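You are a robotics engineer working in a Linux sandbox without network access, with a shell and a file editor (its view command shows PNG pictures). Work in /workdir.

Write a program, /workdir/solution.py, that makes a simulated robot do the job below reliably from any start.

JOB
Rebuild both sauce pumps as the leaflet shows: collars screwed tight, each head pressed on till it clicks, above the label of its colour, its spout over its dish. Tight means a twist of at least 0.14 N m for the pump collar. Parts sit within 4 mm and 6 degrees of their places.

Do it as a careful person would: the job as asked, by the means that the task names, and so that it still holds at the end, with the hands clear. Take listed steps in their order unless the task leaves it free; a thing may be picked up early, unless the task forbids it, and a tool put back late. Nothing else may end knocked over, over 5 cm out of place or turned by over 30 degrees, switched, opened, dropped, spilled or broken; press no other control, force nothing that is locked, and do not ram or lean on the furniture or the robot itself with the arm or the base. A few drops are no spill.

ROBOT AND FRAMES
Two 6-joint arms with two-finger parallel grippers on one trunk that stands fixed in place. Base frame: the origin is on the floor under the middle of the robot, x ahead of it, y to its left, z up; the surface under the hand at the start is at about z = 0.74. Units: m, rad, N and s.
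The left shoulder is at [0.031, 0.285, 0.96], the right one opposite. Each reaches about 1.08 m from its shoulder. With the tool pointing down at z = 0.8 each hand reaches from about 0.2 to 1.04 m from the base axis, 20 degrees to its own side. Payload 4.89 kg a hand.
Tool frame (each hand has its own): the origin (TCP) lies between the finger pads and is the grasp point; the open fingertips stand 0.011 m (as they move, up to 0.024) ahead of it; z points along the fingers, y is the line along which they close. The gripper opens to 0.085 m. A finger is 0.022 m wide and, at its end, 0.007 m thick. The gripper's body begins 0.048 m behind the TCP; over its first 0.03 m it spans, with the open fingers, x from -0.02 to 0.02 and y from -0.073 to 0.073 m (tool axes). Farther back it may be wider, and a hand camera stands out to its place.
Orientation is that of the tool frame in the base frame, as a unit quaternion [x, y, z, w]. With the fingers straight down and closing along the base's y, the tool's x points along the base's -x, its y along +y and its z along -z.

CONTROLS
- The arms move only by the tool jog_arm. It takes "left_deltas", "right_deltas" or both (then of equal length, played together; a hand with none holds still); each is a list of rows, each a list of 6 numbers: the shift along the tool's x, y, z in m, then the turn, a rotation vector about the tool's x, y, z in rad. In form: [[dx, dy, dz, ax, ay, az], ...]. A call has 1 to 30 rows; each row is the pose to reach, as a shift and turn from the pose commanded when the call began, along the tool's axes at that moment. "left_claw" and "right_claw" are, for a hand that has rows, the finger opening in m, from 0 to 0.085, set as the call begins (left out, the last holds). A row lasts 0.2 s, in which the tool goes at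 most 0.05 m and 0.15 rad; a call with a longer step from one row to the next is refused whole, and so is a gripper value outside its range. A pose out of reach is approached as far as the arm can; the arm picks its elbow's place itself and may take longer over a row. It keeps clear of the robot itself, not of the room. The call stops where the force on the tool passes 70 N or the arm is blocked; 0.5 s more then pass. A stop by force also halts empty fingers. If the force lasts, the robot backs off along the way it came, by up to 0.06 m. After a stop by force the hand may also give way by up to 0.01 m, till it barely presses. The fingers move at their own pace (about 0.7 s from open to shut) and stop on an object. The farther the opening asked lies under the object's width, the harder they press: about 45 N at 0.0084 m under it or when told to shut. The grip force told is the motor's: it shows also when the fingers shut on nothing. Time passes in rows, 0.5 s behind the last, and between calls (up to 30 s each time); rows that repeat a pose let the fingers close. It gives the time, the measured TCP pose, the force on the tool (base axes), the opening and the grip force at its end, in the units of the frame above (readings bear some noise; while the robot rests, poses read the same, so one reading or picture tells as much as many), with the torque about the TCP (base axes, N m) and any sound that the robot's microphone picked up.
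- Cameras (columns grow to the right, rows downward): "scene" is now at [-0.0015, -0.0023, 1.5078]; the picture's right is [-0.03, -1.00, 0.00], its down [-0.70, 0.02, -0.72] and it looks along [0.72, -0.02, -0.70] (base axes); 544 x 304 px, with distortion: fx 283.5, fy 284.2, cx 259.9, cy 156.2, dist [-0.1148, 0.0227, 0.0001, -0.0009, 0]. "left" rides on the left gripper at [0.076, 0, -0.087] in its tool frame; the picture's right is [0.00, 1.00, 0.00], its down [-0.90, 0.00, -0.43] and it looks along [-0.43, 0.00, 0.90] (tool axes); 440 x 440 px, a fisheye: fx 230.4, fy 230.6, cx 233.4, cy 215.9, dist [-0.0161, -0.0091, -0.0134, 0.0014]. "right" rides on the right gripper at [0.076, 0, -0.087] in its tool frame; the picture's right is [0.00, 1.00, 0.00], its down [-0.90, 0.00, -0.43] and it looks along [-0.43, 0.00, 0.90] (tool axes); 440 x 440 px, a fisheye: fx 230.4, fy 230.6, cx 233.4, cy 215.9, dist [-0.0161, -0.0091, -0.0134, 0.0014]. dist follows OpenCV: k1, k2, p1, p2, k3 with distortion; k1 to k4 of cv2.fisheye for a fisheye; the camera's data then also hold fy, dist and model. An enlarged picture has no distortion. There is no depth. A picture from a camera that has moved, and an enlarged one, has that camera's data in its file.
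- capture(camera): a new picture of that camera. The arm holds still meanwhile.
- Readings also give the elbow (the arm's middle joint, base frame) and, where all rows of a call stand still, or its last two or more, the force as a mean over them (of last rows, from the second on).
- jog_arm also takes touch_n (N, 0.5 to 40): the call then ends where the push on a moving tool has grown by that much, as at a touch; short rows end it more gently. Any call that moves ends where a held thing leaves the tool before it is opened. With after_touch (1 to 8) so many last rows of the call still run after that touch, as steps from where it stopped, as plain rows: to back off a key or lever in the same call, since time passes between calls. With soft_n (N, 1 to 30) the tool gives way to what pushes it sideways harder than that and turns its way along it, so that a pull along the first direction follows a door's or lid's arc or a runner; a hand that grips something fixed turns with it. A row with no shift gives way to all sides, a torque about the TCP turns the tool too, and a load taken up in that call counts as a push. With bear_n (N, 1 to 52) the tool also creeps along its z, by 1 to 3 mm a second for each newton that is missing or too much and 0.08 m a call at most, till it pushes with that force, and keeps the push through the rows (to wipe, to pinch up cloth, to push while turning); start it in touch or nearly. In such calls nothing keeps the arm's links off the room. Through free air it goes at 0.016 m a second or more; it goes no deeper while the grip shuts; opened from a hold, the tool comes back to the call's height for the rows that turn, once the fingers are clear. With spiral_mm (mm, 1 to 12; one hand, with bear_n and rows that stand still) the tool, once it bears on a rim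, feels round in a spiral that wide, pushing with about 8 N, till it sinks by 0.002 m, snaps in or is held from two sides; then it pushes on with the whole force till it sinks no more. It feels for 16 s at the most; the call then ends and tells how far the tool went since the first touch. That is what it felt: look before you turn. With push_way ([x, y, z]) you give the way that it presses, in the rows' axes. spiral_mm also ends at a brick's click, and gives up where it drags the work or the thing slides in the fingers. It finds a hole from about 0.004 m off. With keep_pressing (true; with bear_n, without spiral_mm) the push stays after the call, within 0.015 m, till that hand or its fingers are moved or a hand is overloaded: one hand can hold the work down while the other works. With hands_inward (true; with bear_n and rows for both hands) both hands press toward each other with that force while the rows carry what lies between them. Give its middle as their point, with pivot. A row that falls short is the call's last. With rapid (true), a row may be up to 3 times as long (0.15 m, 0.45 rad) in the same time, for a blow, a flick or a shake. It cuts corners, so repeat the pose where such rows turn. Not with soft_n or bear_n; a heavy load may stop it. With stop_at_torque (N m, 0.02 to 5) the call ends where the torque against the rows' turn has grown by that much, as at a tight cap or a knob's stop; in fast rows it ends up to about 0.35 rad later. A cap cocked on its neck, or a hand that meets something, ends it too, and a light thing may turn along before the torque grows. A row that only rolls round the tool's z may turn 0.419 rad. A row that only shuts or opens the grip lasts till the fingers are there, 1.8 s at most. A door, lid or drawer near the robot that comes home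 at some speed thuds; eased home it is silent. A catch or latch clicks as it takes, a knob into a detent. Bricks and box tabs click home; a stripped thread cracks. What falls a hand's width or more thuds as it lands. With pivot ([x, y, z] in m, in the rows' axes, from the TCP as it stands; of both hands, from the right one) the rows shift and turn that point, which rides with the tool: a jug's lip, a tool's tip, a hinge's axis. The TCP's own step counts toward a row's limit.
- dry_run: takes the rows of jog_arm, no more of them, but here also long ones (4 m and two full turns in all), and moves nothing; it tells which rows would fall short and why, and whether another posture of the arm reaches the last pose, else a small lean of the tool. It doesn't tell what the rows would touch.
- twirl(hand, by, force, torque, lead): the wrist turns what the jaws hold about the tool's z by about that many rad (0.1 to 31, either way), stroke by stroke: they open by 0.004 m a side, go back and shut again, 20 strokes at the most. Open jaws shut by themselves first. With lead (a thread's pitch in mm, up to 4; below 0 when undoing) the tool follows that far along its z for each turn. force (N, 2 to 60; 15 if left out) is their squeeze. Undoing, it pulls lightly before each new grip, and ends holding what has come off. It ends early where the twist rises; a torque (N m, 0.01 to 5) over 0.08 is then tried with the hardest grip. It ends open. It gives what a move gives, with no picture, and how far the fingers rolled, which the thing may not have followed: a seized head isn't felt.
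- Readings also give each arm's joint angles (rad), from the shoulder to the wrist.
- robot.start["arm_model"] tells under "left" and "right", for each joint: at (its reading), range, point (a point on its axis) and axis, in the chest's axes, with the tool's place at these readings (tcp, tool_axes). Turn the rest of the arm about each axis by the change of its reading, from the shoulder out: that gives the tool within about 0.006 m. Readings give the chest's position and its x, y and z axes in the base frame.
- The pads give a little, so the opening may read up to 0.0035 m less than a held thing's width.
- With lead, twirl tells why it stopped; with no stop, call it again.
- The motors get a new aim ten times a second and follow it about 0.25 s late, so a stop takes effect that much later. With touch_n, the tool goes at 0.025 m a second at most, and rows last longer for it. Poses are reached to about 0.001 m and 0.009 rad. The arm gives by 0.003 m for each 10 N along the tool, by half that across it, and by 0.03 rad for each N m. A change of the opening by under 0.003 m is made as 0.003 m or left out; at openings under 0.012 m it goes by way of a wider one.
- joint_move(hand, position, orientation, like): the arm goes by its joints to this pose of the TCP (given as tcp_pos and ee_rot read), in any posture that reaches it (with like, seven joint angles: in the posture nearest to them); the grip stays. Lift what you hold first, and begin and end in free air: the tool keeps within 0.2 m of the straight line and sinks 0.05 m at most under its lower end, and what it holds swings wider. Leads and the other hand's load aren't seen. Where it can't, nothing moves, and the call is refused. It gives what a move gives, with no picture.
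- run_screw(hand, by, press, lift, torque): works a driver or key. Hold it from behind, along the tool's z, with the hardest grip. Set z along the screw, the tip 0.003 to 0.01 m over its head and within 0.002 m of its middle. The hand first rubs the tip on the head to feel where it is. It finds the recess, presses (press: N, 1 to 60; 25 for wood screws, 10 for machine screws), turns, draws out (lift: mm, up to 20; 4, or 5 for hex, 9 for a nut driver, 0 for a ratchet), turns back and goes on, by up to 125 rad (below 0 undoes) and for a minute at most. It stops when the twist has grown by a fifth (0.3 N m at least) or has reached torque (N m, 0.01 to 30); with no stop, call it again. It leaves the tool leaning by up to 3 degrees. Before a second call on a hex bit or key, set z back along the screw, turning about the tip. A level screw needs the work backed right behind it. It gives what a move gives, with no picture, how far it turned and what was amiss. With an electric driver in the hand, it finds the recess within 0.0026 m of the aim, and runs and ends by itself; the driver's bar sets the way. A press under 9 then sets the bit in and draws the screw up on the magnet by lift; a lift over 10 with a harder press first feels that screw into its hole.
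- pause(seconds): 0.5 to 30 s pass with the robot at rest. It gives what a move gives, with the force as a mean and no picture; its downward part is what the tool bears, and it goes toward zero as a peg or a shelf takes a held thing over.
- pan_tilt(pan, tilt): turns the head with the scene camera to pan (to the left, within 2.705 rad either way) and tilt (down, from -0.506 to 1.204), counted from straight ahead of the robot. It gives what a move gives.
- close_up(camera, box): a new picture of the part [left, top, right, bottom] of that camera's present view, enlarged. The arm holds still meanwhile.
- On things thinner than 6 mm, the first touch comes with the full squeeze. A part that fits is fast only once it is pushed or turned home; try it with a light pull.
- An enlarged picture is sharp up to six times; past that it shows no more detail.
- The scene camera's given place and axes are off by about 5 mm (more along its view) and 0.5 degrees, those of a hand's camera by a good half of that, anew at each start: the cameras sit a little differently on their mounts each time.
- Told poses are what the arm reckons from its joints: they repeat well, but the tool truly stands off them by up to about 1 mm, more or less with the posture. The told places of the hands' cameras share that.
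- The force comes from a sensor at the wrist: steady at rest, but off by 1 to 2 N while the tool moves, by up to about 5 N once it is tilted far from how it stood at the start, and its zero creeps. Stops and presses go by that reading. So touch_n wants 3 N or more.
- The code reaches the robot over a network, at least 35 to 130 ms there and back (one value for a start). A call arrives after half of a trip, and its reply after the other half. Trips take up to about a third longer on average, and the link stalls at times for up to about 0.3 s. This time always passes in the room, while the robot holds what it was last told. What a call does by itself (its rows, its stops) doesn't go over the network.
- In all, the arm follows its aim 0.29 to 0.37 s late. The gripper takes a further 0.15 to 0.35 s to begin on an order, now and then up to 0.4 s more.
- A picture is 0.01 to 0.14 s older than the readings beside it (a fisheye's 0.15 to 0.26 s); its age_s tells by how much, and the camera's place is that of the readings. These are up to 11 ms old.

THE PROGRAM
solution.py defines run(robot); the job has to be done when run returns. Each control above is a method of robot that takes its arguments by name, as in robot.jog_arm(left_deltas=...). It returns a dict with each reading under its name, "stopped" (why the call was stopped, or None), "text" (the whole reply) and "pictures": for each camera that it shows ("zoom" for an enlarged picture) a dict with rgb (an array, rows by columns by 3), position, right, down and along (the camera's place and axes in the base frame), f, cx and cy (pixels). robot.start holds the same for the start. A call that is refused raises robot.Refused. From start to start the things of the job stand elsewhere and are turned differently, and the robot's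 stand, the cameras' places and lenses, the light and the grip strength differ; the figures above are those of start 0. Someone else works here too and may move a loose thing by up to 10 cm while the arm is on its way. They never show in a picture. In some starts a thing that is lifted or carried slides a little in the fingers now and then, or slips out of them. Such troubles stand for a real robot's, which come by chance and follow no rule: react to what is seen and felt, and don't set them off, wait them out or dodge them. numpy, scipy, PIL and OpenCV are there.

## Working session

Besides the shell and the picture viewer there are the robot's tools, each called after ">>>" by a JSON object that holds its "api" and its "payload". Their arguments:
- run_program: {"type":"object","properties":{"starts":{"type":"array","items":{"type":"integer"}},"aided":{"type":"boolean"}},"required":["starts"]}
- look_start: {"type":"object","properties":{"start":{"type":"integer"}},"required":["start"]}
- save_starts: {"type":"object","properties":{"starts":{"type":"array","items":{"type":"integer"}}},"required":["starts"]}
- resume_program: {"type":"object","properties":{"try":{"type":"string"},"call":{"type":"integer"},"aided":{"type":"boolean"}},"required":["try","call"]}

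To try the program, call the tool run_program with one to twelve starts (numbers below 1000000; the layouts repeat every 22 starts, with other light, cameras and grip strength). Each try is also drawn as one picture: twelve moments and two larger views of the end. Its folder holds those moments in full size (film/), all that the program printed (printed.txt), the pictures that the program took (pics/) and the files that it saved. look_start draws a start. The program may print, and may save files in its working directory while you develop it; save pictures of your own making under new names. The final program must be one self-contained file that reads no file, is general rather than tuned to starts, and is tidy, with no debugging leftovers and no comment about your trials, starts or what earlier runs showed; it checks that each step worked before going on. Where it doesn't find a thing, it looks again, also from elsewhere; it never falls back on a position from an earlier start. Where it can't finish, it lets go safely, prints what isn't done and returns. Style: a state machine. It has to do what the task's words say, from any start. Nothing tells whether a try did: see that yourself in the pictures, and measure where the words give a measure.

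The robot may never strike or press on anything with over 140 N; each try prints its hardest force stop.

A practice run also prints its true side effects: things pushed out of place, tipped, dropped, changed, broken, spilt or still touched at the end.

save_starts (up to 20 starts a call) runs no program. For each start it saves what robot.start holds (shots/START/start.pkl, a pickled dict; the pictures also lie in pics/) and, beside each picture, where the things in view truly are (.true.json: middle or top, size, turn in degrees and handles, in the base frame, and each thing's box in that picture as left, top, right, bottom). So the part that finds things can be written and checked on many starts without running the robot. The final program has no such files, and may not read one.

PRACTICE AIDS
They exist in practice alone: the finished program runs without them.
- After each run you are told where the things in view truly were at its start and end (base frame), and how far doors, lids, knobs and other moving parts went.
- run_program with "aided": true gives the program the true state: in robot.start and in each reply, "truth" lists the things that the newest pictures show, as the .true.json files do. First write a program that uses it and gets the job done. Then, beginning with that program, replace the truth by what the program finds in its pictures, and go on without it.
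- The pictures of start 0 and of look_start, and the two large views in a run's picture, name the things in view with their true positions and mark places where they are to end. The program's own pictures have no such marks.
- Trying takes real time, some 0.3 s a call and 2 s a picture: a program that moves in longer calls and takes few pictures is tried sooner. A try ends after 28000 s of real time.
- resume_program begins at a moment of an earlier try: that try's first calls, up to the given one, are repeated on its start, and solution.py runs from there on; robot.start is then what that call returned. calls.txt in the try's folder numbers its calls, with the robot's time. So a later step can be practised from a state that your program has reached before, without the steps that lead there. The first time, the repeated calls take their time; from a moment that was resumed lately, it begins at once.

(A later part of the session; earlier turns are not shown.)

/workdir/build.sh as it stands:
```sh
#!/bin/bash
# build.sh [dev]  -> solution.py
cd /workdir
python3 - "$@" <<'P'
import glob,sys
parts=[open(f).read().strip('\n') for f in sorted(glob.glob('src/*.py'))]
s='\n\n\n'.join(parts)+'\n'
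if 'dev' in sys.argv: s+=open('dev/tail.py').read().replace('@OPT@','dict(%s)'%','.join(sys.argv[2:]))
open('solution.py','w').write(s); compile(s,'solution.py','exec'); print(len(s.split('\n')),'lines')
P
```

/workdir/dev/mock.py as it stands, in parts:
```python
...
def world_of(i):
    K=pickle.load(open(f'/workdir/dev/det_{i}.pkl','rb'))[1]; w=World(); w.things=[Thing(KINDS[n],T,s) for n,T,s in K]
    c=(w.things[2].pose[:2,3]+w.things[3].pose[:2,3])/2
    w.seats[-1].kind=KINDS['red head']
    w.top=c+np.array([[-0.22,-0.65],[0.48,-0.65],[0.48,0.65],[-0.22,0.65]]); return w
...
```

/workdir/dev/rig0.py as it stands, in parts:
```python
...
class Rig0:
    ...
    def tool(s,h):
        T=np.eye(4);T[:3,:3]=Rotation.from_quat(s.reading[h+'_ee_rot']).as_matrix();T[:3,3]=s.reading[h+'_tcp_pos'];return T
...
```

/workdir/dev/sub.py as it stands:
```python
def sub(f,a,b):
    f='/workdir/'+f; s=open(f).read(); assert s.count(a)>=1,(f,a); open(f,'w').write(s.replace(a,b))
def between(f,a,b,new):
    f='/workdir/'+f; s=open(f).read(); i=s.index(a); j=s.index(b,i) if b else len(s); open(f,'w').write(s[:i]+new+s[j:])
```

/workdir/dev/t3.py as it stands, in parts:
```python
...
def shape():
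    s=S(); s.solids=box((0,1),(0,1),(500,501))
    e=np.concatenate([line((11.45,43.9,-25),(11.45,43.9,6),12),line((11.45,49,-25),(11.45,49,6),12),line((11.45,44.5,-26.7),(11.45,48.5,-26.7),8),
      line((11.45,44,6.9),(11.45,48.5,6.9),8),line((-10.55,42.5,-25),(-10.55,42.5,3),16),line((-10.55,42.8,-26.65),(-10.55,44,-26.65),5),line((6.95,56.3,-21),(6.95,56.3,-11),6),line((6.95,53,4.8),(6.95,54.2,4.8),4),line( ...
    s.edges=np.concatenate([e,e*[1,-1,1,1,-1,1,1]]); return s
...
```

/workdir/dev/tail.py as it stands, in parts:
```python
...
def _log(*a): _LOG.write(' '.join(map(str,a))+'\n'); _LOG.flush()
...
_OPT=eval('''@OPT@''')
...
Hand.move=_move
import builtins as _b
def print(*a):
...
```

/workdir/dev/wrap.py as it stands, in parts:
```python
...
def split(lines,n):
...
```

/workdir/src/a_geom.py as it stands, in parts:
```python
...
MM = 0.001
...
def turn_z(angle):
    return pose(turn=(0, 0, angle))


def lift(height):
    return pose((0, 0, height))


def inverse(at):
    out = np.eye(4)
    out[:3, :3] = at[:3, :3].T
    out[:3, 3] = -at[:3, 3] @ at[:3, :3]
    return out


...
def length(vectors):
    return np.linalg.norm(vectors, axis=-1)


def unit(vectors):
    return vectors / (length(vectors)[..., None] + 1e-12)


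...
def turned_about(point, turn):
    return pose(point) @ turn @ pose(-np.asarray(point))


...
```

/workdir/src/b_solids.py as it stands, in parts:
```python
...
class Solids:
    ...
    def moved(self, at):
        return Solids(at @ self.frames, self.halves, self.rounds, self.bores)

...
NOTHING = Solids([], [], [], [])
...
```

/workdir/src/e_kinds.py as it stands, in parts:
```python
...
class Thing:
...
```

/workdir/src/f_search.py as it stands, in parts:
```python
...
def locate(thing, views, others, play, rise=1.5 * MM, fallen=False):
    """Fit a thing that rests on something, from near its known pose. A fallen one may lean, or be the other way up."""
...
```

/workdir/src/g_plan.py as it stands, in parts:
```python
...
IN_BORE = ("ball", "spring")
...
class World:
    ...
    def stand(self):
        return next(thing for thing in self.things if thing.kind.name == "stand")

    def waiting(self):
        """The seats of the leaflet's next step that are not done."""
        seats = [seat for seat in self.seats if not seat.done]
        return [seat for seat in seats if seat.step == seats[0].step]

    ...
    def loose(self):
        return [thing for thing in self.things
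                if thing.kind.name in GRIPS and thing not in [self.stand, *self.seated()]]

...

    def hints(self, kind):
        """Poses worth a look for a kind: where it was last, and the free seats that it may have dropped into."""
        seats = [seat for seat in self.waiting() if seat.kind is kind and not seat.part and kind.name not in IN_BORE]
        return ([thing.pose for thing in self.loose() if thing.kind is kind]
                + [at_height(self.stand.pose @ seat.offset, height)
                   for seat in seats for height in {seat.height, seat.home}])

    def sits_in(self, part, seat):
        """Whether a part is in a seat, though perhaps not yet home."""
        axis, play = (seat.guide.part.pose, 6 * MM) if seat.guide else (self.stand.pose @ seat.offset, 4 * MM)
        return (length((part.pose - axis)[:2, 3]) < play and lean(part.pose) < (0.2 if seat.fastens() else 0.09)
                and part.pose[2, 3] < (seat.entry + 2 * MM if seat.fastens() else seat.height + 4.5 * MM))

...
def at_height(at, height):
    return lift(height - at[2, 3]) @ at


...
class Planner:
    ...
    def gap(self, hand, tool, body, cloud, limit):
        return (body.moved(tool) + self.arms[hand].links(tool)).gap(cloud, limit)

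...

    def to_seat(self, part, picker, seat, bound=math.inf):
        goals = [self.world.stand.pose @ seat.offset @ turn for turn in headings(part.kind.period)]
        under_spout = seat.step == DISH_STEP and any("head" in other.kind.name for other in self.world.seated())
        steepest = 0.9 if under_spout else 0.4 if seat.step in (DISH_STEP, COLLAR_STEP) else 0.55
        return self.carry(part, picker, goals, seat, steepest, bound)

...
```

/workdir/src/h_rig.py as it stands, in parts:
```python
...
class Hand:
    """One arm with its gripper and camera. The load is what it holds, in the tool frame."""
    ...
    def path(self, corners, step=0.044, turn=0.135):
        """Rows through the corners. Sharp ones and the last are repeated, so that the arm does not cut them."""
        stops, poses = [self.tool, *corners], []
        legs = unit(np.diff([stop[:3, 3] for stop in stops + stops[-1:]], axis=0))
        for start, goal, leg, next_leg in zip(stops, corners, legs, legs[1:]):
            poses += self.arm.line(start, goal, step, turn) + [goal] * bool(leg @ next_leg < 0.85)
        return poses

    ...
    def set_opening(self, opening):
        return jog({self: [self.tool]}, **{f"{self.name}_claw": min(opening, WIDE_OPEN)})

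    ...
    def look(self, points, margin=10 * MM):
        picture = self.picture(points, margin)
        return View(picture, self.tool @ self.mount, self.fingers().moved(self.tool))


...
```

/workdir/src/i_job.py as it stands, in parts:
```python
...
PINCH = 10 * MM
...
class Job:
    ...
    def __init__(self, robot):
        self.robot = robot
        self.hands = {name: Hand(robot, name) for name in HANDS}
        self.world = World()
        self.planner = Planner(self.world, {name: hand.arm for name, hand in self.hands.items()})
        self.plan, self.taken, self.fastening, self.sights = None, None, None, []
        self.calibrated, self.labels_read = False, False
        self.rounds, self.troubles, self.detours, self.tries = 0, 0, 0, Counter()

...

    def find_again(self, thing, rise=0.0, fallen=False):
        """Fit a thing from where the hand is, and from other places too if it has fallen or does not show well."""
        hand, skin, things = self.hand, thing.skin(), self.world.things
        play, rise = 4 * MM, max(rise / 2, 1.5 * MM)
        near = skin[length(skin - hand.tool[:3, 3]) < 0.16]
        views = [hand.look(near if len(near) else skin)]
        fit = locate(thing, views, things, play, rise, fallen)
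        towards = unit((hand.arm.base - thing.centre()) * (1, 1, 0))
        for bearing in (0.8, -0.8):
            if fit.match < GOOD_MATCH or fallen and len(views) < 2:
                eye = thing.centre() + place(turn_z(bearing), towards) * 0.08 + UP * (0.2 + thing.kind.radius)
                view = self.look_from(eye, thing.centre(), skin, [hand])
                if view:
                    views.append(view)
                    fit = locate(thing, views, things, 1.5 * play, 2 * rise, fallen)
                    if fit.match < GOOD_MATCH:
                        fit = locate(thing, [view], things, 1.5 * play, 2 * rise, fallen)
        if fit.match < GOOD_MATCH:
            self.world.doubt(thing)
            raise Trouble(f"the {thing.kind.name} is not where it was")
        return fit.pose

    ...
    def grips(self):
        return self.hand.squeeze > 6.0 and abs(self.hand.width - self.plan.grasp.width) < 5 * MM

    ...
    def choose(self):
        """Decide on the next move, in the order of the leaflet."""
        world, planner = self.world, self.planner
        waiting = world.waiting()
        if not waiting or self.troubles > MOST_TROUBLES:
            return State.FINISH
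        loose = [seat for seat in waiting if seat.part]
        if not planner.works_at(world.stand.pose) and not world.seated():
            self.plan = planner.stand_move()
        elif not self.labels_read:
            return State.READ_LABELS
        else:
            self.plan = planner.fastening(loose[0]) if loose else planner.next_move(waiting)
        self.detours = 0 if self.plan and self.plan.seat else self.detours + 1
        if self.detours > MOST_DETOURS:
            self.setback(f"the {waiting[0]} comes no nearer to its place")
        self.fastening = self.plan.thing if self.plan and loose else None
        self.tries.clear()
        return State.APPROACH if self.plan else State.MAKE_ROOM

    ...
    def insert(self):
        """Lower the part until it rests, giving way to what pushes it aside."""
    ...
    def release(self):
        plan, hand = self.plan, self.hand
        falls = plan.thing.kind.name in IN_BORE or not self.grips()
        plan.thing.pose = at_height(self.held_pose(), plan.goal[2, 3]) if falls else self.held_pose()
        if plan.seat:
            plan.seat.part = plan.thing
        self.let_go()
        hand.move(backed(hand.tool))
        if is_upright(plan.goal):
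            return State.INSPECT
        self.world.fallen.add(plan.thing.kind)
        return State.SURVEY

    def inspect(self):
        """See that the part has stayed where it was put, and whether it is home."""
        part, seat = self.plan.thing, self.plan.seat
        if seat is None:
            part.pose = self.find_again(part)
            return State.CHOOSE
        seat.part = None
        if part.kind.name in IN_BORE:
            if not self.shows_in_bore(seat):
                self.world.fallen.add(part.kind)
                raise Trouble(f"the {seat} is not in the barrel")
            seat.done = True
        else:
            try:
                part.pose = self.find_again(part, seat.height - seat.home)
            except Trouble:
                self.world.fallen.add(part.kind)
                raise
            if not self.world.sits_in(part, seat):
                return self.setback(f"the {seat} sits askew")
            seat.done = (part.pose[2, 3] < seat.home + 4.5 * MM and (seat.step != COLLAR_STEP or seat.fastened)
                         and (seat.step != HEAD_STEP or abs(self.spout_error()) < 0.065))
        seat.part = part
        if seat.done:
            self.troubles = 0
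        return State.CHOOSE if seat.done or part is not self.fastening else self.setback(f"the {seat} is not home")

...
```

View /workdir/pics/m.png

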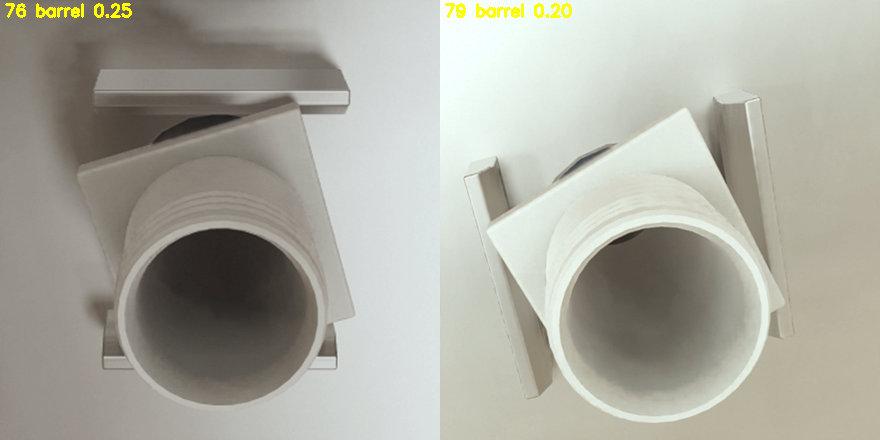

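```bash
cd /workdir && cat > /tmp/e.py <<'E'
import sys; sys.path.insert(0,'/workdir/dev')
from sub import *
G,J='src/g_plan.py','src/i_job.py'
between(G,'    def hints(self, kind):','    def sits_in(','''    def landings(self, seat):
        """Where a part may come to rest that falls into a seat. A barrel's flange may catch on the lid's tabs."""
        at = self.stand.pose @ seat.offset
        caught = [at @ lift(15 * MM) @ turn_z(angle) for angle in (0.26, 0.79, 1.31) if seat.kind.name == "barrel"]
        return [at_height(at, height) for height in {seat.height, seat.home}] + caught

    def hints(self, kind):
        """Poses worth a look for a kind: where it was last, and the free seats that it may have dropped into."""
        seats = [seat for seat in self.waiting() if seat.kind is kind and not seat.part and kind.name not in IN_BORE]
        return ([thing.pose for thing in self.loose() if thing.kind is kind]
                + [at for seat in seats for at in self.landings(seat)])

    def is_open(self, seat, part):
        """Whether no other loose thing lies in a part's way down into a seat."""
        solids = part.shape.solids.moved(self.stand.pose @ seat.offset)
        way = sum((solids.moved(lift(rise)) for rise in np.linspace(0, seat.entry - seat.height, 5)), NOTHING)
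        return all(way.gap(other.skin(), MM) >= 0 for other in self.loose() if other is not part)

''')
sub(G,'''    def to_seat(self, part, picker, seat, bound=math.inf):
''','''    def to_seat(self, part, picker, seat, bound=math.inf):
        if not self.world.is_open(seat, part):
            return None
''')
between(J,'    def find_again(','        towards = unit(','''    def find_again(self, thing, rise=0.0, fallen=False, elsewhere=()):
        """Fit a thing from where the hand is, and from other places too if it has fallen or does not show well."""
        hand, skin, others = self.hand, thing.skin(), self.world.others(thing)
        play, rise = 4 * MM, max(rise / 2, 1.5 * MM)

        def best_fit(views, play, rise):
            guesses = [Thing(thing.kind, at, None) for at in (thing.pose, *elsewhere)]
            return max((locate(guess, views, others, play, rise, fallen) for guess in guesses), key=lambda fit: fit.score)

        near = skin[length(skin - hand.tool[:3, 3]) < 0.16]
        views = [hand.look(near if len(near) else skin)]
        fit = best_fit(views, play, rise)
''')
sub(J,'''            return max((locate(guess, views, others, play, rise, fallen) for guess in guesses), key=lambda fit: fit.score)
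''','''            fits = [locate(guess, views, others, play, rise, fallen) for guess in guesses]
            return max(fits, key=lambda fit: fit.score)
''')
sub(J,'fit = locate(thing, views, things, 1.5 * play, 2 * rise, fallen)','fit = best_fit(views, 1.5 * play, 2 * rise)')
sub(J,'fit = locate(thing, [view], things, 1.5 * play, 2 * rise, fallen)','fit = best_fit([view], 1.5 * play, 2 * rise)')
sub(J,'self.calibrated, self.labels_read = False, False','self.calibrated, self.labels_read, self.slipped = False, False, False')
sub(J,'''        falls = plan.thing.kind.name in IN_BORE or not self.grips()
''','''        self.slipped = not self.grips()
        falls = plan.thing.kind.name in IN_BORE or self.slipped
''')
sub(J,'''        self.fastening = self.plan.thing if self.plan and loose else None
''','''        self.fastening, self.slipped = self.plan.thing if self.plan and loose else None, False
''')
sub(J,'''                part.pose = self.find_again(part, seat.height - seat.home)
''','''                landings = self.world.landings(seat) if self.slipped else ()
                part.pose = self.find_again(part, seat.height - seat.home, self.slipped, landings)
''')
sub('dev/tail.py','import builtins as _b','''_fl=Hand.feel
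def _feel(s,*corners,force=6.0):
    job=_S['job']; key=('ins',job.plan and job.plan.thing.kind.name.split()[-1])
    if _S['state']=='insert' and job.plan.seat and len(corners)==2 and _S.get(key,0)<_OPT.get('each',1) and _S.get('drops',0)<_OPT.get('most',6) and any(k in job.plan.thing.kind.name for k in _OPT.get('kinds',('',))) and _random.random()<_OPT.get('ins',0):
        _S[key]=_S.get(key,0)+1; _S['drops']=_S.get('drops',0)+1; a,b=corners; u=_random.uniform(0.1,0.8)
        at=lift((b-a)[2,3]*u)@a; c=(at@inverse(job.plan.grasp.tool))[:3,3]
        if job.plan.thing.kind.name=='barrel': at=turned_about(c,turn_z(_random.choice((-1,1))*_random.uniform(.05,.5)))@at
        _fl(s,at); _log('  DROP in insert',job.plan.thing.kind.name,'%.2f'%u)
        s.set_opening(job.plan.grasp.opening); s.set_opening(max(0.0,job.plan.grasp.width-PINCH)); return True
    return _fl(s,*corners,force=force)
Hand.feel=_feel
import builtins as _b''')
E
python3 /tmp/e.py; ./build.sh dev ins=0.6 most=9; awk 'length>120' src/*.py; cd dev; OMP_NUM_THREADS=1 timeout 500 python3 mock.py 2 16 | cut -c1-250
```

```text
2323 lines
2 OK 73s >DISHl STANDl-80/-10p0 dishl dishr lidl lidr-10 barrr barrl-30 ballr(4s) balll10(7s) sprir >SPRIl90 sprir-30(10s) pistr-10 pistl-20 colll(4s) colll20(15s) red l(6s) creal(6s) low 3.3/12.9
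16 OK 52s >DISHl10 STANDr-130/10p0 dishl dishr lidr lidl barrr barrr balll(4s) ballr10(5s) sprir spril-20 pistr pistl collr(5s) >COLLl-40 collr red r(6s) creal-20(6s) low 2.8/12.9
```

>>> {"api": "run_program", "payload": {"starts": [68,69,70,71,72,73,74,75], "aided": true}}

```text
start 68: the program ran to its end; ended at 1117 s after 526 calls; force stops 0; side effects: none; picture: runs/023_start68/film.png
truly, at the start (base frame, m): twin pump stand middle [0.878, 0.039, 0.792], turned 85.0 degrees; pump lid middle [0.849, 0.256, 0.753], turned -89.0 degrees; pump barrel middle [1.018, 0.355, 0.801], turned -37.0 degrees; valve ball middle [0.679, 0.186, 0.748], turned -158.0 degrees; pump spring middle [0.674, 0.312, 0.751], turned 149.0 degrees; pump piston middle [1.01, 0.198, 0.784], turned 115.0 degrees; drip dish middle [0.697, 0.132, 0.748], turned -4.0 degrees; pump lid middle [0.936, -0.188, 0.753], turned 31.0 degrees; pump barrel middle [0.898, -0.423, 0.801], turned -17.0 degrees; valve ball middle [0.74, -0.157, 0.748], turned 72.0 degrees; pump spring middle [0.631, -0.177, 0.765], turned 73.0 degrees; pump piston middle [0.972, -0.328, 0.785], turned 91.0 degrees; drip dish middle [0.811, -0.151, 0.748], turned 178.0 degrees; pump collar middle [0.672, 0.259, 0.748], turned -151.0 degrees; cream pump head middle [0.738, 0.511, 0.763], turned 120.0 degrees; pump collar middle [0.651, -0.041, 0.748], turned -131.0 degrees
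truly, at the end (base frame, m): twin pump stand middle [0.8, 0.03, 0.792], turned 85.0 degrees; pump lid middle [0.759, -0.022, 0.851], turned -96.0 degrees; pump barrel middle [0.768, 0.091, 0.822], turned -4.0 degrees; pump spring middle [0.76, -0.022, 0.81], turned -98.0 degrees; pump piston middle [0.767, 0.091, 0.879], turned 100.0 degrees; drip dish middle [0.871, 0.08, 0.76], turned -54.0 degrees; pump lid middle [0.768, 0.09, 0.851], turned 85.0 degrees; pump barrel middle [0.759, -0.023, 0.822], turned -97.0 degrees; valve ball middle [0.767, 0.09, 0.775], turned 126.0 degrees; pump spring middle [0.767, 0.091, 0.81], turned 35.0 degrees; pump piston middle [0.759, -0.022, 0.879], turned 115.0 degrees; drip dish middle [0.861, -0.031, 0.76], turned 131.0 degrees; pump collar middle [0.768, 0.091, 0.879], turned 22.0 degrees; cream pump head middle [0.801, -0.026, 0.933], turned 85.0 degrees; pump collar middle [0.759, -0.023, 0.879], turned 55.0 degrees; red pump head middle [0.81, 0.09, 0.93], turned 89.0 degrees
Both pumps are rebuilt.
dish is not in fingers.; barrel is not in fingers.; ball is not in fingers.; spring is not in fingers.; piston is not in fingers.; red head does not go down.
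sim 1117 s, real 1230 s, 526 calls, 162 pics

start 69: the program ran to its end; ended at 1624 s after 804 calls; force stops 0; side effects: none; picture: runs/023_start69/film.png
truly, at the start (base frame, m): twin pump stand middle [0.839, -0.074, 0.792], turned -82.0 degrees; pump lid middle [0.798, 0.182, 0.753], turned 0.0 degrees; pump barrel middle [0.918, 0.138, 0.801], turned 103.0 degrees; valve ball middle [0.618, 0.369, 0.748], turned -23.0 degrees; pump spring middle [0.658, 0.165, 0.765], turned -42.0 degrees; pump piston middle [0.699, 0.108, 0.784], turned -71.0 degrees; drip dish middle [0.616, -0.228, 0.748], turned 4.0 degrees; pump lid middle [0.863, -0.282, 0.753], turned 100.0 degrees; pump barrel middle [0.944, -0.536, 0.801], turned -156.0 degrees; valve ball middle [0.834, -0.392, 0.756], turned 58.0 degrees; pump spring middle [0.631, -0.161, 0.765], turned -114.0 degrees; pump piston middle [0.698, -0.288, 0.785], turned -88.0 degrees; drip dish middle [0.666, -0.355, 0.748], turned -15.0 degrees; pump collar middle [0.938, 0.209, 0.748], turned -123.0 degrees; cream pump head middle [0.674, 0.285, 0.765], turned 99.0 degrees; pump collar middle [0.65, -0.069, 0.748], turned -117.0 degrees
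truly, at the end (base frame, m): twin pump stand middle [0.812, -0.093, 0.792], turned -81.0 degrees; pump lid middle [0.84, -0.032, 0.851], turned 98.0 degrees; pump barrel middle [0.857, -0.143, 0.822], turned 98.0 degrees; valve ball middle [0.841, -0.033, 0.775], turned -78.0 degrees; pump spring middle [0.84, -0.032, 0.81], turned 20.0 degrees; pump piston middle [0.841, -0.032, 0.879], turned -124.0 degrees; drip dish middle [0.738, -0.049, 0.76], turned -107.0 degrees; pump lid middle [0.857, -0.143, 0.851], turned 98.0 degrees; pump barrel middle [0.841, -0.032, 0.822], turned -172.0 degrees; valve ball middle [0.857, -0.143, 0.775], turned 35.0 degrees; pump spring middle [0.858, -0.143, 0.81], turned -123.0 degrees; pump piston middle [0.857, -0.143, 0.879], turned -80.0 degrees; drip dish middle [0.756, -0.16, 0.76], turned -5.0 degrees; pump collar middle [0.841, -0.032, 0.879], turned 36.0 degrees; cream pump head middle [0.799, -0.039, 0.933], turned -81.0 degrees; pump collar middle [0.857, -0.143, 0.879], turned 44.0 degrees
Both pumps are rebuilt.
dish is not in fingers.; barrel is not in fingers.; ball is not in fingers.; spring is not in fingers.; right hand has no free way.; piston is not where it was.; collar is not in fingers.; red head is not in fingers.; red head is not where it was.; right hand has no free way. x2; left hand has no free way.
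sim 1624 s, real 1556 s, 804 calls, 293 pics

start 70: the program ran to its end; ended at 1239 s after 575 calls; force stops 0; side effects: none; picture: runs/023_start70/film.png
truly, at the start (base frame, m): twin pump stand middle [0.844, 0.057, 0.792], turned -80.0 degrees; pump lid middle [0.841, 0.271, 0.753], turned -82.0 degrees; pump barrel middle [0.957, 0.333, 0.801], turned 136.0 degrees; valve ball middle [0.598, 0.316, 0.748], turned -103.0 degrees; pump spring middle [0.781, 0.532, 0.765], turned -51.0 degrees; pump piston middle [0.748, 0.411, 0.792], turned -105.0 degrees; drip dish middle [0.647, 0.07, 0.748], turned 92.0 degrees; pump lid middle [0.818, -0.153, 0.753], turned -88.0 degrees; pump barrel middle [0.697, -0.426, 0.801], turned -29.0 degrees; pump spring middle [1.052, -0.294, 0.765], turned -110.0 degrees; pump piston middle [0.888, -0.418, 0.785], turned 70.0 degrees; drip dish middle [0.628, -0.021, 0.748], turned -12.0 degrees; pump collar middle [0.67, 0.22, 0.748], turned 45.0 degrees; cream pump head middle [0.677, 0.332, 0.763], turned 21.0 degrees; pump collar middle [0.64, 0.143, 0.748], turned 74.0 degrees; red pump head middle [0.816, -0.291, 0.771], turned -178.0 degrees
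truly, at the end (base frame, m): twin pump stand middle [0.797, 0.088, 0.792], turned -81.0 degrees; pump lid middle [0.824, 0.149, 0.851], turned -82.0 degrees; pump barrel middle [0.824, 0.149, 0.822], turned -84.0 degrees; valve ball middle [0.824, 0.149, 0.775], turned -76.0 degrees; pump spring middle [0.824, 0.149, 0.81], turned -156.0 degrees; pump piston middle [0.824, 0.148, 0.879], turned -113.0 degrees; drip dish middle [0.721, 0.133, 0.76], turned -58.0 degrees; pump lid middle [0.841, 0.038, 0.851], turned -82.0 degrees; pump barrel middle [0.841, 0.039, 0.822], turned 8.0 degrees; pump piston middle [0.841, 0.038, 0.879], turned 101.0 degrees; drip dish middle [0.74, 0.021, 0.76], turned -149.0 degrees; pump collar middle [0.824, 0.149, 0.879], turned 58.0 degrees; cream pump head middle [0.782, 0.143, 0.933], turned -82.0 degrees; pump collar middle [0.841, 0.039, 0.879], turned -82.0 degrees; red pump head middle [0.799, 0.032, 0.933], turned -81.0 degrees
Both pumps are rebuilt.
dish is not in fingers.; barrel is not in fingers.; barrel of left pump sits askew.; ball is not in fingers.; spring is not in fingers.; piston is not in fingers.; collar is not in fingers.; red head is not in fingers.; red head is not where it was.; SLIP red head
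sim 1239 s, real 1143 s, 575 calls, 200 pics

start 71: the program ran to its end; ended at 2108 s after 1087 calls; force stops 0; side effects: twin head hot on the floor; picture: runs/023_start71/film.png
truly, at the start (base frame, m): twin pump stand middle [0.828, 0.036, 0.792], turned -97.0 degrees; pump lid middle [0.86, 0.28, 0.753], turned -89.0 degrees; pump barrel middle [0.948, 0.421, 0.801], turned 97.0 degrees; pump spring middle [0.689, 0.295, 0.765], turned 103.0 degrees; pump piston middle [0.82, 0.533, 0.749], turned -3.0 degrees; drip dish middle [0.637, 0.124, 0.748], turned 142.0 degrees; pump lid middle [1.02, -0.244, 0.753], turned -74.0 degrees; pump barrel middle [0.77, -0.13, 0.801], turned 10.0 degrees; pump spring middle [0.842, -0.247, 0.773], turned -58.0 degrees; pump piston middle [0.624, -0.229, 0.785], turned -27.0 degrees; drip dish middle [0.761, -0.219, 0.748], turned 34.0 degrees; pump collar middle [0.743, 0.233, 0.748], turned -162.0 degrees; cream pump head middle [0.631, 0.392, 0.763], turned -21.0 degrees; pump collar middle [0.647, -0.008, 0.748], turned 41.0 degrees; red pump head middle [0.719, -0.251, 0.771], turned -100.0 degrees
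truly, at the end (base frame, m): twin pump stand middle [0.81, 0.017, 0.792], turned -96.0 degrees; pump lid middle [0.852, 0.069, 0.851], turned -97.0 degrees; pump barrel middle [0.852, 0.07, 0.822], turned 84.0 degrees; pump spring middle [0.852, 0.07, 0.81], turned 91.0 degrees; pump piston middle [0.841, -0.042, 0.879], turned -72.0 degrees; drip dish middle [0.75, 0.08, 0.76], turned -36.0 degrees; pump lid middle [0.841, -0.042, 0.851], turned -97.0 degrees; pump barrel middle [0.841, -0.043, 0.822], turned -96.0 degrees; pump spring middle [0.841, -0.044, 0.81], turned -74.0 degrees; pump piston middle [0.852, 0.07, 0.879], turned -16.0 degrees; drip dish middle [0.737, -0.032, 0.76], turned -75.0 degrees; pump collar middle [0.852, 0.07, 0.879], turned 9.0 degrees; cream pump head middle [0.81, 0.072, 0.934], turned -95.0 degrees; pump collar middle [0.841, -0.043, 0.879], turned 170.0 degrees; red pump head middle [0.551, -0.401, 0.014], turned 81.0 degrees
Not done: red head of the right pump
dish is not in fingers.; barrel is not in fingers.; ball is not in fingers.; piston is not in fingers.; collar is not in fingers.; red head is not in fingers.; red head is not where it was.; red head is not in fingers.; red head is not where it was. x7; there is no way to fit red head of r; red head is not where it was. x2; there is no way to fit red head of r; red head is not where it was. x3
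sim 2108 s, real 1816 s, 1087 calls, 473 pics

start 72: the program ran to its end; ended at 1654 s after 784 calls; force stops 0; side effects: none; picture: runs/023_start72/film.png
truly, at the start (base frame, m): twin pump stand middle [0.843, 0.04, 0.792], turned -95.0 degrees; pump lid middle [0.85, 0.27, 0.753], turned -96.0 degrees; pump barrel middle [0.627, 0.08, 0.801], turned -60.0 degrees; valve ball middle [0.633, 0.179, 0.748], turned -90.0 degrees; pump spring middle [1.077, 0.211, 0.765], turned -66.0 degrees; pump piston middle [0.76, 0.519, 0.784], turned 174.0 degrees; drip dish middle [0.573, 0.256, 0.748], turned 60.0 degrees; pump lid middle [0.962, -0.182, 0.753], turned -6.0 degrees; pump barrel middle [0.626, -0.262, 0.801], turned -27.0 degrees; valve ball middle [0.648, -0.119, 0.748], turned 63.0 degrees; pump spring middle [1.039, -0.344, 0.765], turned 40.0 degrees; pump piston middle [0.934, -0.417, 0.785], turned 172.0 degrees; drip dish middle [0.638, -0.008, 0.748], turned -115.0 degrees; pump collar middle [0.67, 0.285, 0.748], turned -41.0 degrees; cream pump head middle [0.621, 0.399, 0.753], turned -85.0 degrees; pump collar middle [0.86, -0.125, 0.748], turned -162.0 degrees
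truly, at the end (base frame, m): twin pump stand middle [0.798, 0.084, 0.792], turned -90.0 degrees; pump lid middle [0.835, 0.14, 0.851], turned 89.0 degrees; pump barrel middle [0.835, 0.141, 0.822], turned -90.0 degrees; valve ball middle [0.836, 0.028, 0.775], turned -102.0 degrees; pump spring middle [0.836, 0.141, 0.81], turned -68.0 degrees; pump piston middle [0.835, 0.141, 0.879], turned 112.0 degrees; drip dish middle [0.732, 0.027, 0.76], turned -149.0 degrees; pump lid middle [0.835, 0.028, 0.851], turned 89.0 degrees; pump barrel middle [0.836, 0.028, 0.822], turned 89.0 degrees; valve ball middle [0.835, 0.14, 0.775], turned 79.0 degrees; pump piston middle [0.836, 0.028, 0.879], turned -179.0 degrees; drip dish middle [0.732, 0.14, 0.76], turned 27.0 degrees; pump collar middle [0.835, 0.141, 0.879], turned -147.0 degrees; cream pump head middle [0.794, 0.142, 0.933], turned -91.0 degrees; pump collar middle [0.836, 0.028, 0.879], turned 76.0 degrees; red pump head middle [0.794, 0.024, 0.932], turned -87.0 degrees
Both pumps are rebuilt.
stand is not where it was.; there is no way to fit dish of left  x2; dish is not in fingers.; ball is not in fingers.; piston does not go down. x2; SLIP piston; red head is not in fingers.; red head is not where it was.; SLIP red head
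sim 1654 s, real 2101 s, 784 calls, 292 pics

start 73: the program ran to its end; ended at 1019 s after 470 calls; force stops 0; side effects: none; picture: runs/023_start73/film.png
truly, at the start (base frame, m): twin pump stand middle [0.816, -0.016, 0.792], turned -88.0 degrees; pump lid middle [0.94, 0.2, 0.753], turned 1.0 degrees; pump barrel middle [0.632, 0.181, 0.801], turned -83.0 degrees; pump spring middle [0.944, 0.333, 0.751], turned -116.0 degrees; pump piston middle [0.992, 0.37, 0.784], turned -123.0 degrees; drip dish middle [0.643, 0.063, 0.748], turned 43.0 degrees; pump lid middle [0.903, -0.219, 0.753], turned -104.0 degrees; pump barrel middle [0.654, -0.339, 0.801], turned -119.0 degrees; pump spring middle [0.606, -0.028, 0.765], turned -54.0 degrees; pump piston middle [0.658, -0.477, 0.785], turned 150.0 degrees; drip dish middle [0.662, -0.183, 0.748], turned -53.0 degrees; pump collar middle [0.757, 0.445, 0.748], turned -155.0 degrees; cream pump head middle [0.754, 0.428, 0.765], turned -54.0 degrees; pump collar middle [0.922, -0.4, 0.748], turned -97.0 degrees; red pump head middle [0.982, -0.322, 0.763], turned 91.0 degrees
truly, at the end (base frame, m): twin pump stand middle [0.807, -0.017, 0.792], turned -88.0 degrees; pump lid middle [0.842, 0.041, 0.851], turned -88.0 degrees; pump barrel middle [0.843, 0.041, 0.822], turned -88.0 degrees; pump spring middle [0.843, -0.073, 0.81], turned 39.0 degrees; pump piston middle [0.843, 0.041, 0.879], turned -130.0 degrees; drip dish middle [0.739, 0.038, 0.76], turned -166.0 degrees; pump lid middle [0.844, -0.072, 0.851], turned -88.0 degrees; pump barrel middle [0.844, -0.072, 0.822], turned -88.0 degrees; pump spring middle [0.843, 0.041, 0.81], turned -58.0 degrees; pump piston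 middle [0.845, -0.072, 0.879], turned -172.0 degrees; drip dish middle [0.743, -0.075, 0.76], turned 128.0 degrees; pump collar middle [0.843, 0.041, 0.879], turned -62.0 degrees; cream pump head middle [0.803, 0.039, 0.937], turned -88.0 degrees; pump collar middle [0.844, -0.072, 0.879], turned 163.0 degrees; red pump head middle [0.803, -0.074, 0.933], turned -88.0 degrees
Both pumps are rebuilt.
barrel is not in fingers.; ball is not in fingers.; spring is not in fingers.; piston is not in fingers.; collar is not in fingers.; place for cream head of left pum; cream head is not where it was.
sim 1019 s, real 1036 s, 470 calls, 153 pics

start 74: the program ran to its end; ended at 2264 s after 1175 calls; force stops 0; side effects: none; picture: runs/023_start74/film.png
truly, at the start (base frame, m): twin pump stand middle [0.9, 0.049, 0.792], turned -82.0 degrees; pump lid middle [0.962, 0.28, 0.753], turned -57.0 degrees; pump barrel middle [0.722, 0.138, 0.801], turned 105.0 degrees; valve ball middle [0.907, 0.53, 0.748], turned 145.0 degrees; pump spring middle [0.735, 0.302, 0.765], turned 32.0 degrees; pump piston middle [0.988, 0.401, 0.784], turned -116.0 degrees; drip dish middle [0.628, 0.271, 0.748], turned -79.0 degrees; pump lid middle [0.914, -0.169, 0.753], turned 104.0 degrees; pump barrel middle [0.887, -0.423, 0.801], turned 132.0 degrees; valve ball middle [0.619, -0.218, 0.748], turned 136.0 degrees; pump spring middle [0.656, -0.41, 0.765], turned 98.0 degrees; pump piston middle [0.853, -0.308, 0.792], turned 139.0 degrees; drip dish middle [0.732, -0.204, 0.748], turned 116.0 degrees; pump collar middle [0.709, 0.239, 0.748], turned 22.0 degrees; cream pump head middle [0.756, 0.481, 0.765], turned 14.0 degrees; pump collar middle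 [0.731, -0.413, 0.748], turned -114.0 degrees
truly, at the end (base frame, m): twin pump stand middle [0.788, 0.082, 0.792], turned -82.0 degrees; pump lid middle [0.829, 0.121, 0.859], turned -107.0 degrees; pump barrel middle [0.83, 0.119, 0.83], turned -19.0 degrees; pump spring middle [0.735, 0.302, 0.765], turned 32.0 degrees; pump piston middle [0.988, 0.401, 0.784], turned -116.0 degrees; drip dish middle [0.73, 0.017, 0.76], turned 115.0 degrees; pump lid middle [0.833, 0.031, 0.851], turned 98.0 degrees; pump barrel middle [0.833, 0.032, 0.822], turned 7.0 degrees; valve ball middle [0.619, -0.218, 0.748], turned 136.0 degrees; pump spring middle [0.656, -0.41, 0.765], turned 98.0 degrees; pump piston middle [0.853, -0.308, 0.792], turned 139.0 degrees; drip dish middle [0.716, 0.129, 0.76], turned -116.0 degrees; pump collar middle [0.709, 0.239, 0.748], turned 22.0 degrees; cream pump head middle [0.756, 0.481, 0.765], turned 14.0 degrees; pump collar middle [0.731, -0.413, 0.748], turned -114.0 degrees; red pump head middle [0.675, -0.079, 0.763], turned -171.0 degrees
Not done: barrel of the left pump, ball of the left pump, ball of the right pump, spring of the left pump, spr
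dish is not in fingers.; barrel is not in fingers.; barrel of left pump sits askew.; SLIP barrel; left hand has no free way. x2; barrel is not where it was.; part does not stay put in fingers.; right hand has no free way.; barrel does not go down.; left arm fell short of its goal.; there is no way to fit barrel of lef; barrel is not where it was. x2; barrel is not in fingers.; there is no way to fit barrel of lef x2; barrel is not in fingers.; there is no way to fit barrel of lef; barrel is not in fingers. x4; barrel is not where it was.; barrel is not in fingers. x2
sim 2264 s, real 1942 s, 1175 calls, 519 pics

start 75: the program ran to its end; ended at 851 s after 354 calls; force stops 0; side effects: none; picture: runs/023_start75/film.png
truly, at the start (base frame, m): twin pump stand middle [0.82, 0.14, 0.792], turned 90.0 degrees; pump lid middle [0.754, 0.361, 0.753], turned 58.0 degrees; pump barrel middle [0.759, 0.519, 0.809], turned 81.0 degrees; valve ball middle [0.956, 0.36, 0.748], turned 23.0 degrees; pump spring middle [0.644, 0.517, 0.765], turned 56.0 degrees; pump piston middle [0.672, 0.622, 0.784], turned -135.0 degrees; drip dish middle [0.729, -0.046, 0.748], turned -104.0 degrees; pump lid middle [0.845, -0.072, 0.753], turned 97.0 degrees; pump barrel middle [0.983, -0.132, 0.801], turned 57.0 degrees; pump spring middle [0.973, 0.069, 0.765], turned -159.0 degrees; pump piston middle [0.795, -0.197, 0.792], turned 95.0 degrees; drip dish middle [0.635, 0.029, 0.748], turned -125.0 degrees; pump collar middle [0.622, 0.359, 0.748], turned -3.0 degrees; cream pump head middle [0.865, 0.656, 0.763], turned -137.0 degrees; pump collar middle [0.799, -0.349, 0.748], turned 177.0 degrees; red pump head middle [0.681, -0.172, 0.771], turned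 -25.0 degrees
truly, at the end (base frame, m): twin pump stand middle [0.82, 0.14, 0.792], turned 90.0 degrees; pump lid middle [0.783, 0.084, 0.851], turned -91.0 degrees; pump barrel middle [0.783, 0.084, 0.822], turned 0.0 degrees; pump spring middle [0.784, 0.195, 0.81], turned 15.0 degrees; pump piston middle [0.784, 0.084, 0.879], turned -143.0 degrees; drip dish middle [0.886, 0.196, 0.76], turned -149.0 degrees; pump lid middle [0.783, 0.196, 0.851], turned -91.0 degrees; pump barrel middle [0.783, 0.196, 0.822], turned -4.0 degrees; pump spring middle [0.784, 0.085, 0.81], turned -27.0 degrees; pump piston middle [0.783, 0.195, 0.879], turned 137.0 degrees; drip dish middle [0.886, 0.084, 0.76], turned -96.0 degrees; pump collar middle [0.783, 0.084, 0.879], turned 156.0 degrees; cream pump head middle [0.826, 0.084, 0.934], turned 89.0 degrees; pump collar middle [0.783, 0.196, 0.879], turned 24.0 degrees; red pump head middle [0.825, 0.195, 0.933], turned 90.0 degrees
Both pumps are rebuilt.
lid is not in fingers.; barrel is not in fingers.; barrel of left pump sits askew.; ball is not in fingers.; spring is not in fingers.; piston is not in fingers.; collar is not in fingers.
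sim 851 s, real 875 s, 354 calls, 107 pics
```

```bash
cd /workdir && n=$(grep -n "place for the cream head" runs/023_start73/log.txt | head -1 | cut -d: -f1); sed -n "$((n-14)),\$p" runs/023_start73/log.txt | cut -c1-170 | head -62
```

```text
      #367 828s jog_a l n7 {'touch_n': 6.0} [839.4 44.5 974.7] F [-1.8 -1.7 1.6] T [0.24 -0.11 0.03] w39.6/30 stopped in row 7 (left hand): the force on the tool changed 
      #368 830s jog_a l n7 {'touch_n': 6.0} [839.0 44.1 974.3] F [-0.3 -0.7 2.0] T [0.07 0.07 -0.01] w39.6/30 stopped in row 7 (left hand): the force on the tool changed 
      #369 832s jog_a l n6 {'touch_n': 6.0} [839.5 40.9 974.4] F [-1.3 -0.4 1.2] T [0.16 0.03 0.01] w39.6/30 stopped in row 6 (left hand): the force on the tool changed  
      #370 834s jog_a l n6 {'touch_n': 6.0} [838.3 44.9 974.3] F [-2.0 -1.2 1.4] T [0.01 -0.08 0.02] w39.6/29 stopped in row 6 (left hand): the force on the tool changed 
      #371 836s jog_a l n6 {'touch_n': 6.0} [837.9 44.2 973.9] F [-2.3 -1.5 0.8] T [0.13 -0.23 0.06] w39.6/29 stopped in row 6 (left hand): the force on the tool changed 
      #372 838s jog_a l n6 {'touch_n': 6.0} [837.9 43.9 973.9] F [-0.5 -0.5 2.5] T [0.10 -0.02 0.01] w39.6/29 stopped in row 6 (left hand): the force on the tool changed 
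      #373 839s jog_a l n3  [838.0 43.8 989.2] F [-1.7 -0.4 -0.3] T [0.10 -0.24 0.04] w39.6/29  
CARRY 839s (real 812) 
      #374 840s jog_a l n3  [811.4 44.1 999.7] F [1.4 -0.2 1.5] T [-0.02 -0.34 0.01] w39.6/30  
    fit448 piston [375] m0.08 n50 d [-1.5 -4.0 0.1] [0.2 -0.5 0.0] at [839.8 37.9 95.1] err[11.4 -4.1 -27.4] yaw -13.1/-136.0 tilt 0.5/15
      #376 842s jog_a l n3  [839.7 14.0 998.8] F [-1.0 -0.5 1.5] T [0.20 -0.07 0.01] w39.6/29  
    fit449 piston [375, 377] m0.19 n100 d [-3.8 -0.9 -0.0] [0.5 -0.2 -0.0] at [838.0 42.0 94.9] err[-5.3 17.6 -25.6] yaw -13.1/-136.0 tilt 0.6/18
      #378 843s jog_a l n3  [870.0 43.1 1001.6] F [-4.0 -2.5 3.9] T [0.06 0.07 0.00] w39.6/30  
    fit450 piston [375, 377, 379] m0.13 n152 d [-0.1 -5.9 0.2] [-0.3 -0.1 0.0] at [840.0 35.2 95.2] err[-21.0 -5.6 -28.3] yaw -13.1/-138.0 tilt 0.3/21
  !! TROUBLE Trouble('the place for the cream head of the left pump is not to be seen')
  ?? SETBACK the place for the cream head of the left pump is not to be seen.
RECOVER 843s (real 828) cream head left pitch -10 at [709 176 741] -> cream head of the left pump [841 41 918] cost 0.40
      #380 845s pause r n0 {'seconds': 1.0} [448.5 -619.7 1120.6] F [0.2 0.3 -0.1] T [-0.02 0.02 0.01] w60.8/0  
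CARRY 845s (real 833) 
AIM 845s (real 833) 
      #381 853s jog_a l n22  [710.7 175.8 814.1] F [0.6 -1.5 -0.5] T [0.24 0.06 0.04] w39.6/37  
    fit451 cream head [382] m0.17 n91 d [0.8 0.1 0.4] [0.0 -0.0 -0.2] at [711.2 176.4 20.4] err[-19.5 1.7 -0.9] yaw -15.5/-61.0 tilt 1.4/80
    fit452 cream head [382] m0.20 n91 d [1.0 -0.0 0.8] [-0.1 -0.3 3.1] at [711.5 176.7 19.9] err[-21.3 2.3 -1.8] yaw -18.2/-61.0 tilt 1.6/80
    fit453 cream head [382] m0.16 n96 d [-1.1 0.1 7.2] [-0.0 10.1 1.1] at [707.4 176.7 14.6] err[-19.6 1.9 -5.3] yaw -16.4/-61.0 tilt 11.5/80
INSERT 853s (real 854) 
      #383 855s jog_a l n6 {'touch_n': 6.0} [708.8 175.7 799.7] F [-0.2 -1.3 -0.5] T [0.21 -0.04 0.03] w39.6/37 stopped in row 5 (left hand): the force on the tool change
RELEASE 855s (real 856) 
      #384 856s jog_a l n1 {'left_claw': 0.052000000000000005} [708.8 175.5 799.9] F [-0.2 -1.8 0.1] T [0.28 -0.04 0.05] w52.4/0  
      #385 858s jog_a l n4  [701.2 175.0 849.7] F [0.3 -1.0 -0.8] T [0.16 0.00 0.02] w52.4/0  
INSPECT 858s (real 859) 
    fit454 cream head [386] m0.15 n118 d [1.8 -2.9 0.1] [0.4 -0.6 -2.9] at [713.9 172.1 7.0] err[-36.0 2.0 10.9] yaw -18.2/-8.0 tilt 0.7/75
      #387 860s jog_a l n5  [703.9 115.9 953.9] F [-0.1 -1.2 0.0] T [0.19 -0.03 0.02] w52.4/0  
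    fit455 cream head [386, 388] m0.11 n230 d [9.2 -2.1 1.2] [1.1 0.7 -0.7] at [719.8 173.3 8.3] err[-28.0 2.6 12.0] yaw -16.0/-8.0 tilt 2.2/75
    fit456 cream head [388] m0.11 n114 d [7.9 -5.4 -0.1] [1.3 2.0 -2.1] at [719.5 169.7 6.9] err[-28.8 -0.8 10.7] yaw -17.4/-8.0 tilt 3.4/75
      #389 862s jog_a l n7  [728.3 158.9 949.6] F [-1.4 -0.5 2.3] T [0.14 -0.24 0.02] w52.4/0  
    fit457 cream head [386, 388, 390] m0.08 n335 d [9.1 -2.2 0.8] [1.2 1.8 0.2] at [719.1 173.4 7.9] err[-27.7 2.4 11.6] yaw -15.1/-8.0 tilt 3.2/75
    fit458 cream head [390] m0.04 n102 d [1.1 -4.2 0.2] [1.5 -0.5 9.4] at [704.5 172.5 7.8] err[-36.6 0.3 11.0] yaw -5.9/-8.0 tilt 1.4/75
  !! TROUBLE Trouble('the cream head is not where it was')
  ?? SETBACK the cream head is not where it was.
RECOVER 862s (real 862) cream head left pitch -10 at [710 176 746] -> None [709 176 741] cost 0.40
      #391 864s pause r n0 {'seconds': 1.0} [448.8 -619.6 1120.5] F [0.0 0.3 0.2] T [-0.03 0.00 0.01] w60.8/0  
      #392 865s jog_a l n1 {'left_claw': 0.052000000000000005} [728.3 158.8 949.6] F [-1.4 -0.5 2.1] T [0.13 -0.23 0.02] w52.4/0  
SURVEY 865s (real 863) 
  found: cream head [739 131 757] 0.50 lying | true: pump spring [843 -73 810] tilt 180; cream pump head [737 130 759] tilt 75
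CHOOSE 915s (real 902) 
APPROACH 915s (real 903) red head right pitch 0 at [941 -322 738] -> red head of the right pump [845 -70 918] cost 0.60
      #429 923s jog_a r n1 {'right_claw': 0.052000000000000005} [450.5 -619.6 1121.8] F [0.2 -0.1 -0.8] T [0.04 0.02 0.00] w52.0/0  
      #430 927s jog_a l n17  [450.4 620.6 1120.6] F [0.1 -0.6 0.5] T [0.11 0.00 0.01] w52.4/0  
      #431 932s jog_a r n22  [940.1 -320.2 842.0] F [-0.1 -1.1 0.1] T [0.17 -0.02 0.01] w52.0/0  
    fit459 red head [432] m0.56 n111 d [-1.0 0.1 -0.3] [2.0 0.3 0.1] at [940.1 -321.7 -2.0] err[-0.1 0.6 -1.7] yaw 90.9/91.0 tilt 1.0/0
GRIP 932s (real 911) 
      #433 936s jog_a r n9 {'touch_n': 6.0} [939.6 -322.4 791.8] F [-0.1 -0.1 -0.1] T [0.03 -0.03 0.02] w52.0/0  
      #434 937s jog_a r n1 {'right_claw': 0.03} [939.6 -322.4 792.0] F [-0.2 -0.2 0.6] T [0.08 -0.02 0.02] w39.6/31  
      #435 938s jog_a r n3  [939.6 -322.7 826.9] F [0.2 0.4 -0.5] T [-0.04 0.03 0.00] w39.6/30  
CARRY 938s (real 914) 
      #436 951s jog_a r n30  [814.4 -77.9 1002.1] F [-0.2 0.0 -0.9] T [0.02 -0.06 0.00] w39.6/31  
      #437 953s jog_a r n6  [844.4 -40.4 999.6] F [0.4 0.2 -0.5] T [-0.01 0.05 0.01] w39.6/31  
    fit460 piston [438] m0.68 n50 d [-0.8 0.8 0.1] [0.1 0.0 -0.0] at [843.9 -72.2 95.1] err[-1.1 -0.3 0.6] yaw 32.1/-172.0 tilt 0.1/0
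AIM 953s (real 930) 
      #439 955s jog_a r n3  [844.5 -71.9 989.6] F [0.2 0.4 -1.0] T [-0.05 0.03 0.01] w39.6/30  
    fit461 red head [440] m0.56 n92 d [0.1 -0.0 -0.0] [0.0 0.0 0.1] at [844.3 -72.0 196.0] err[-0.5 -0.1 -0.7] yaw -88.4/-89.0 tilt 0.4/1
    fit462 red head [440] m0.57 n92 d [0.2 0.0 -0.2] [0.0 -0.0 0.1] at [844.2 -72.1 196.1] err[-0.7 -0.2 -0.6] yaw -88.4/-89.0 tilt 0.4/1
```

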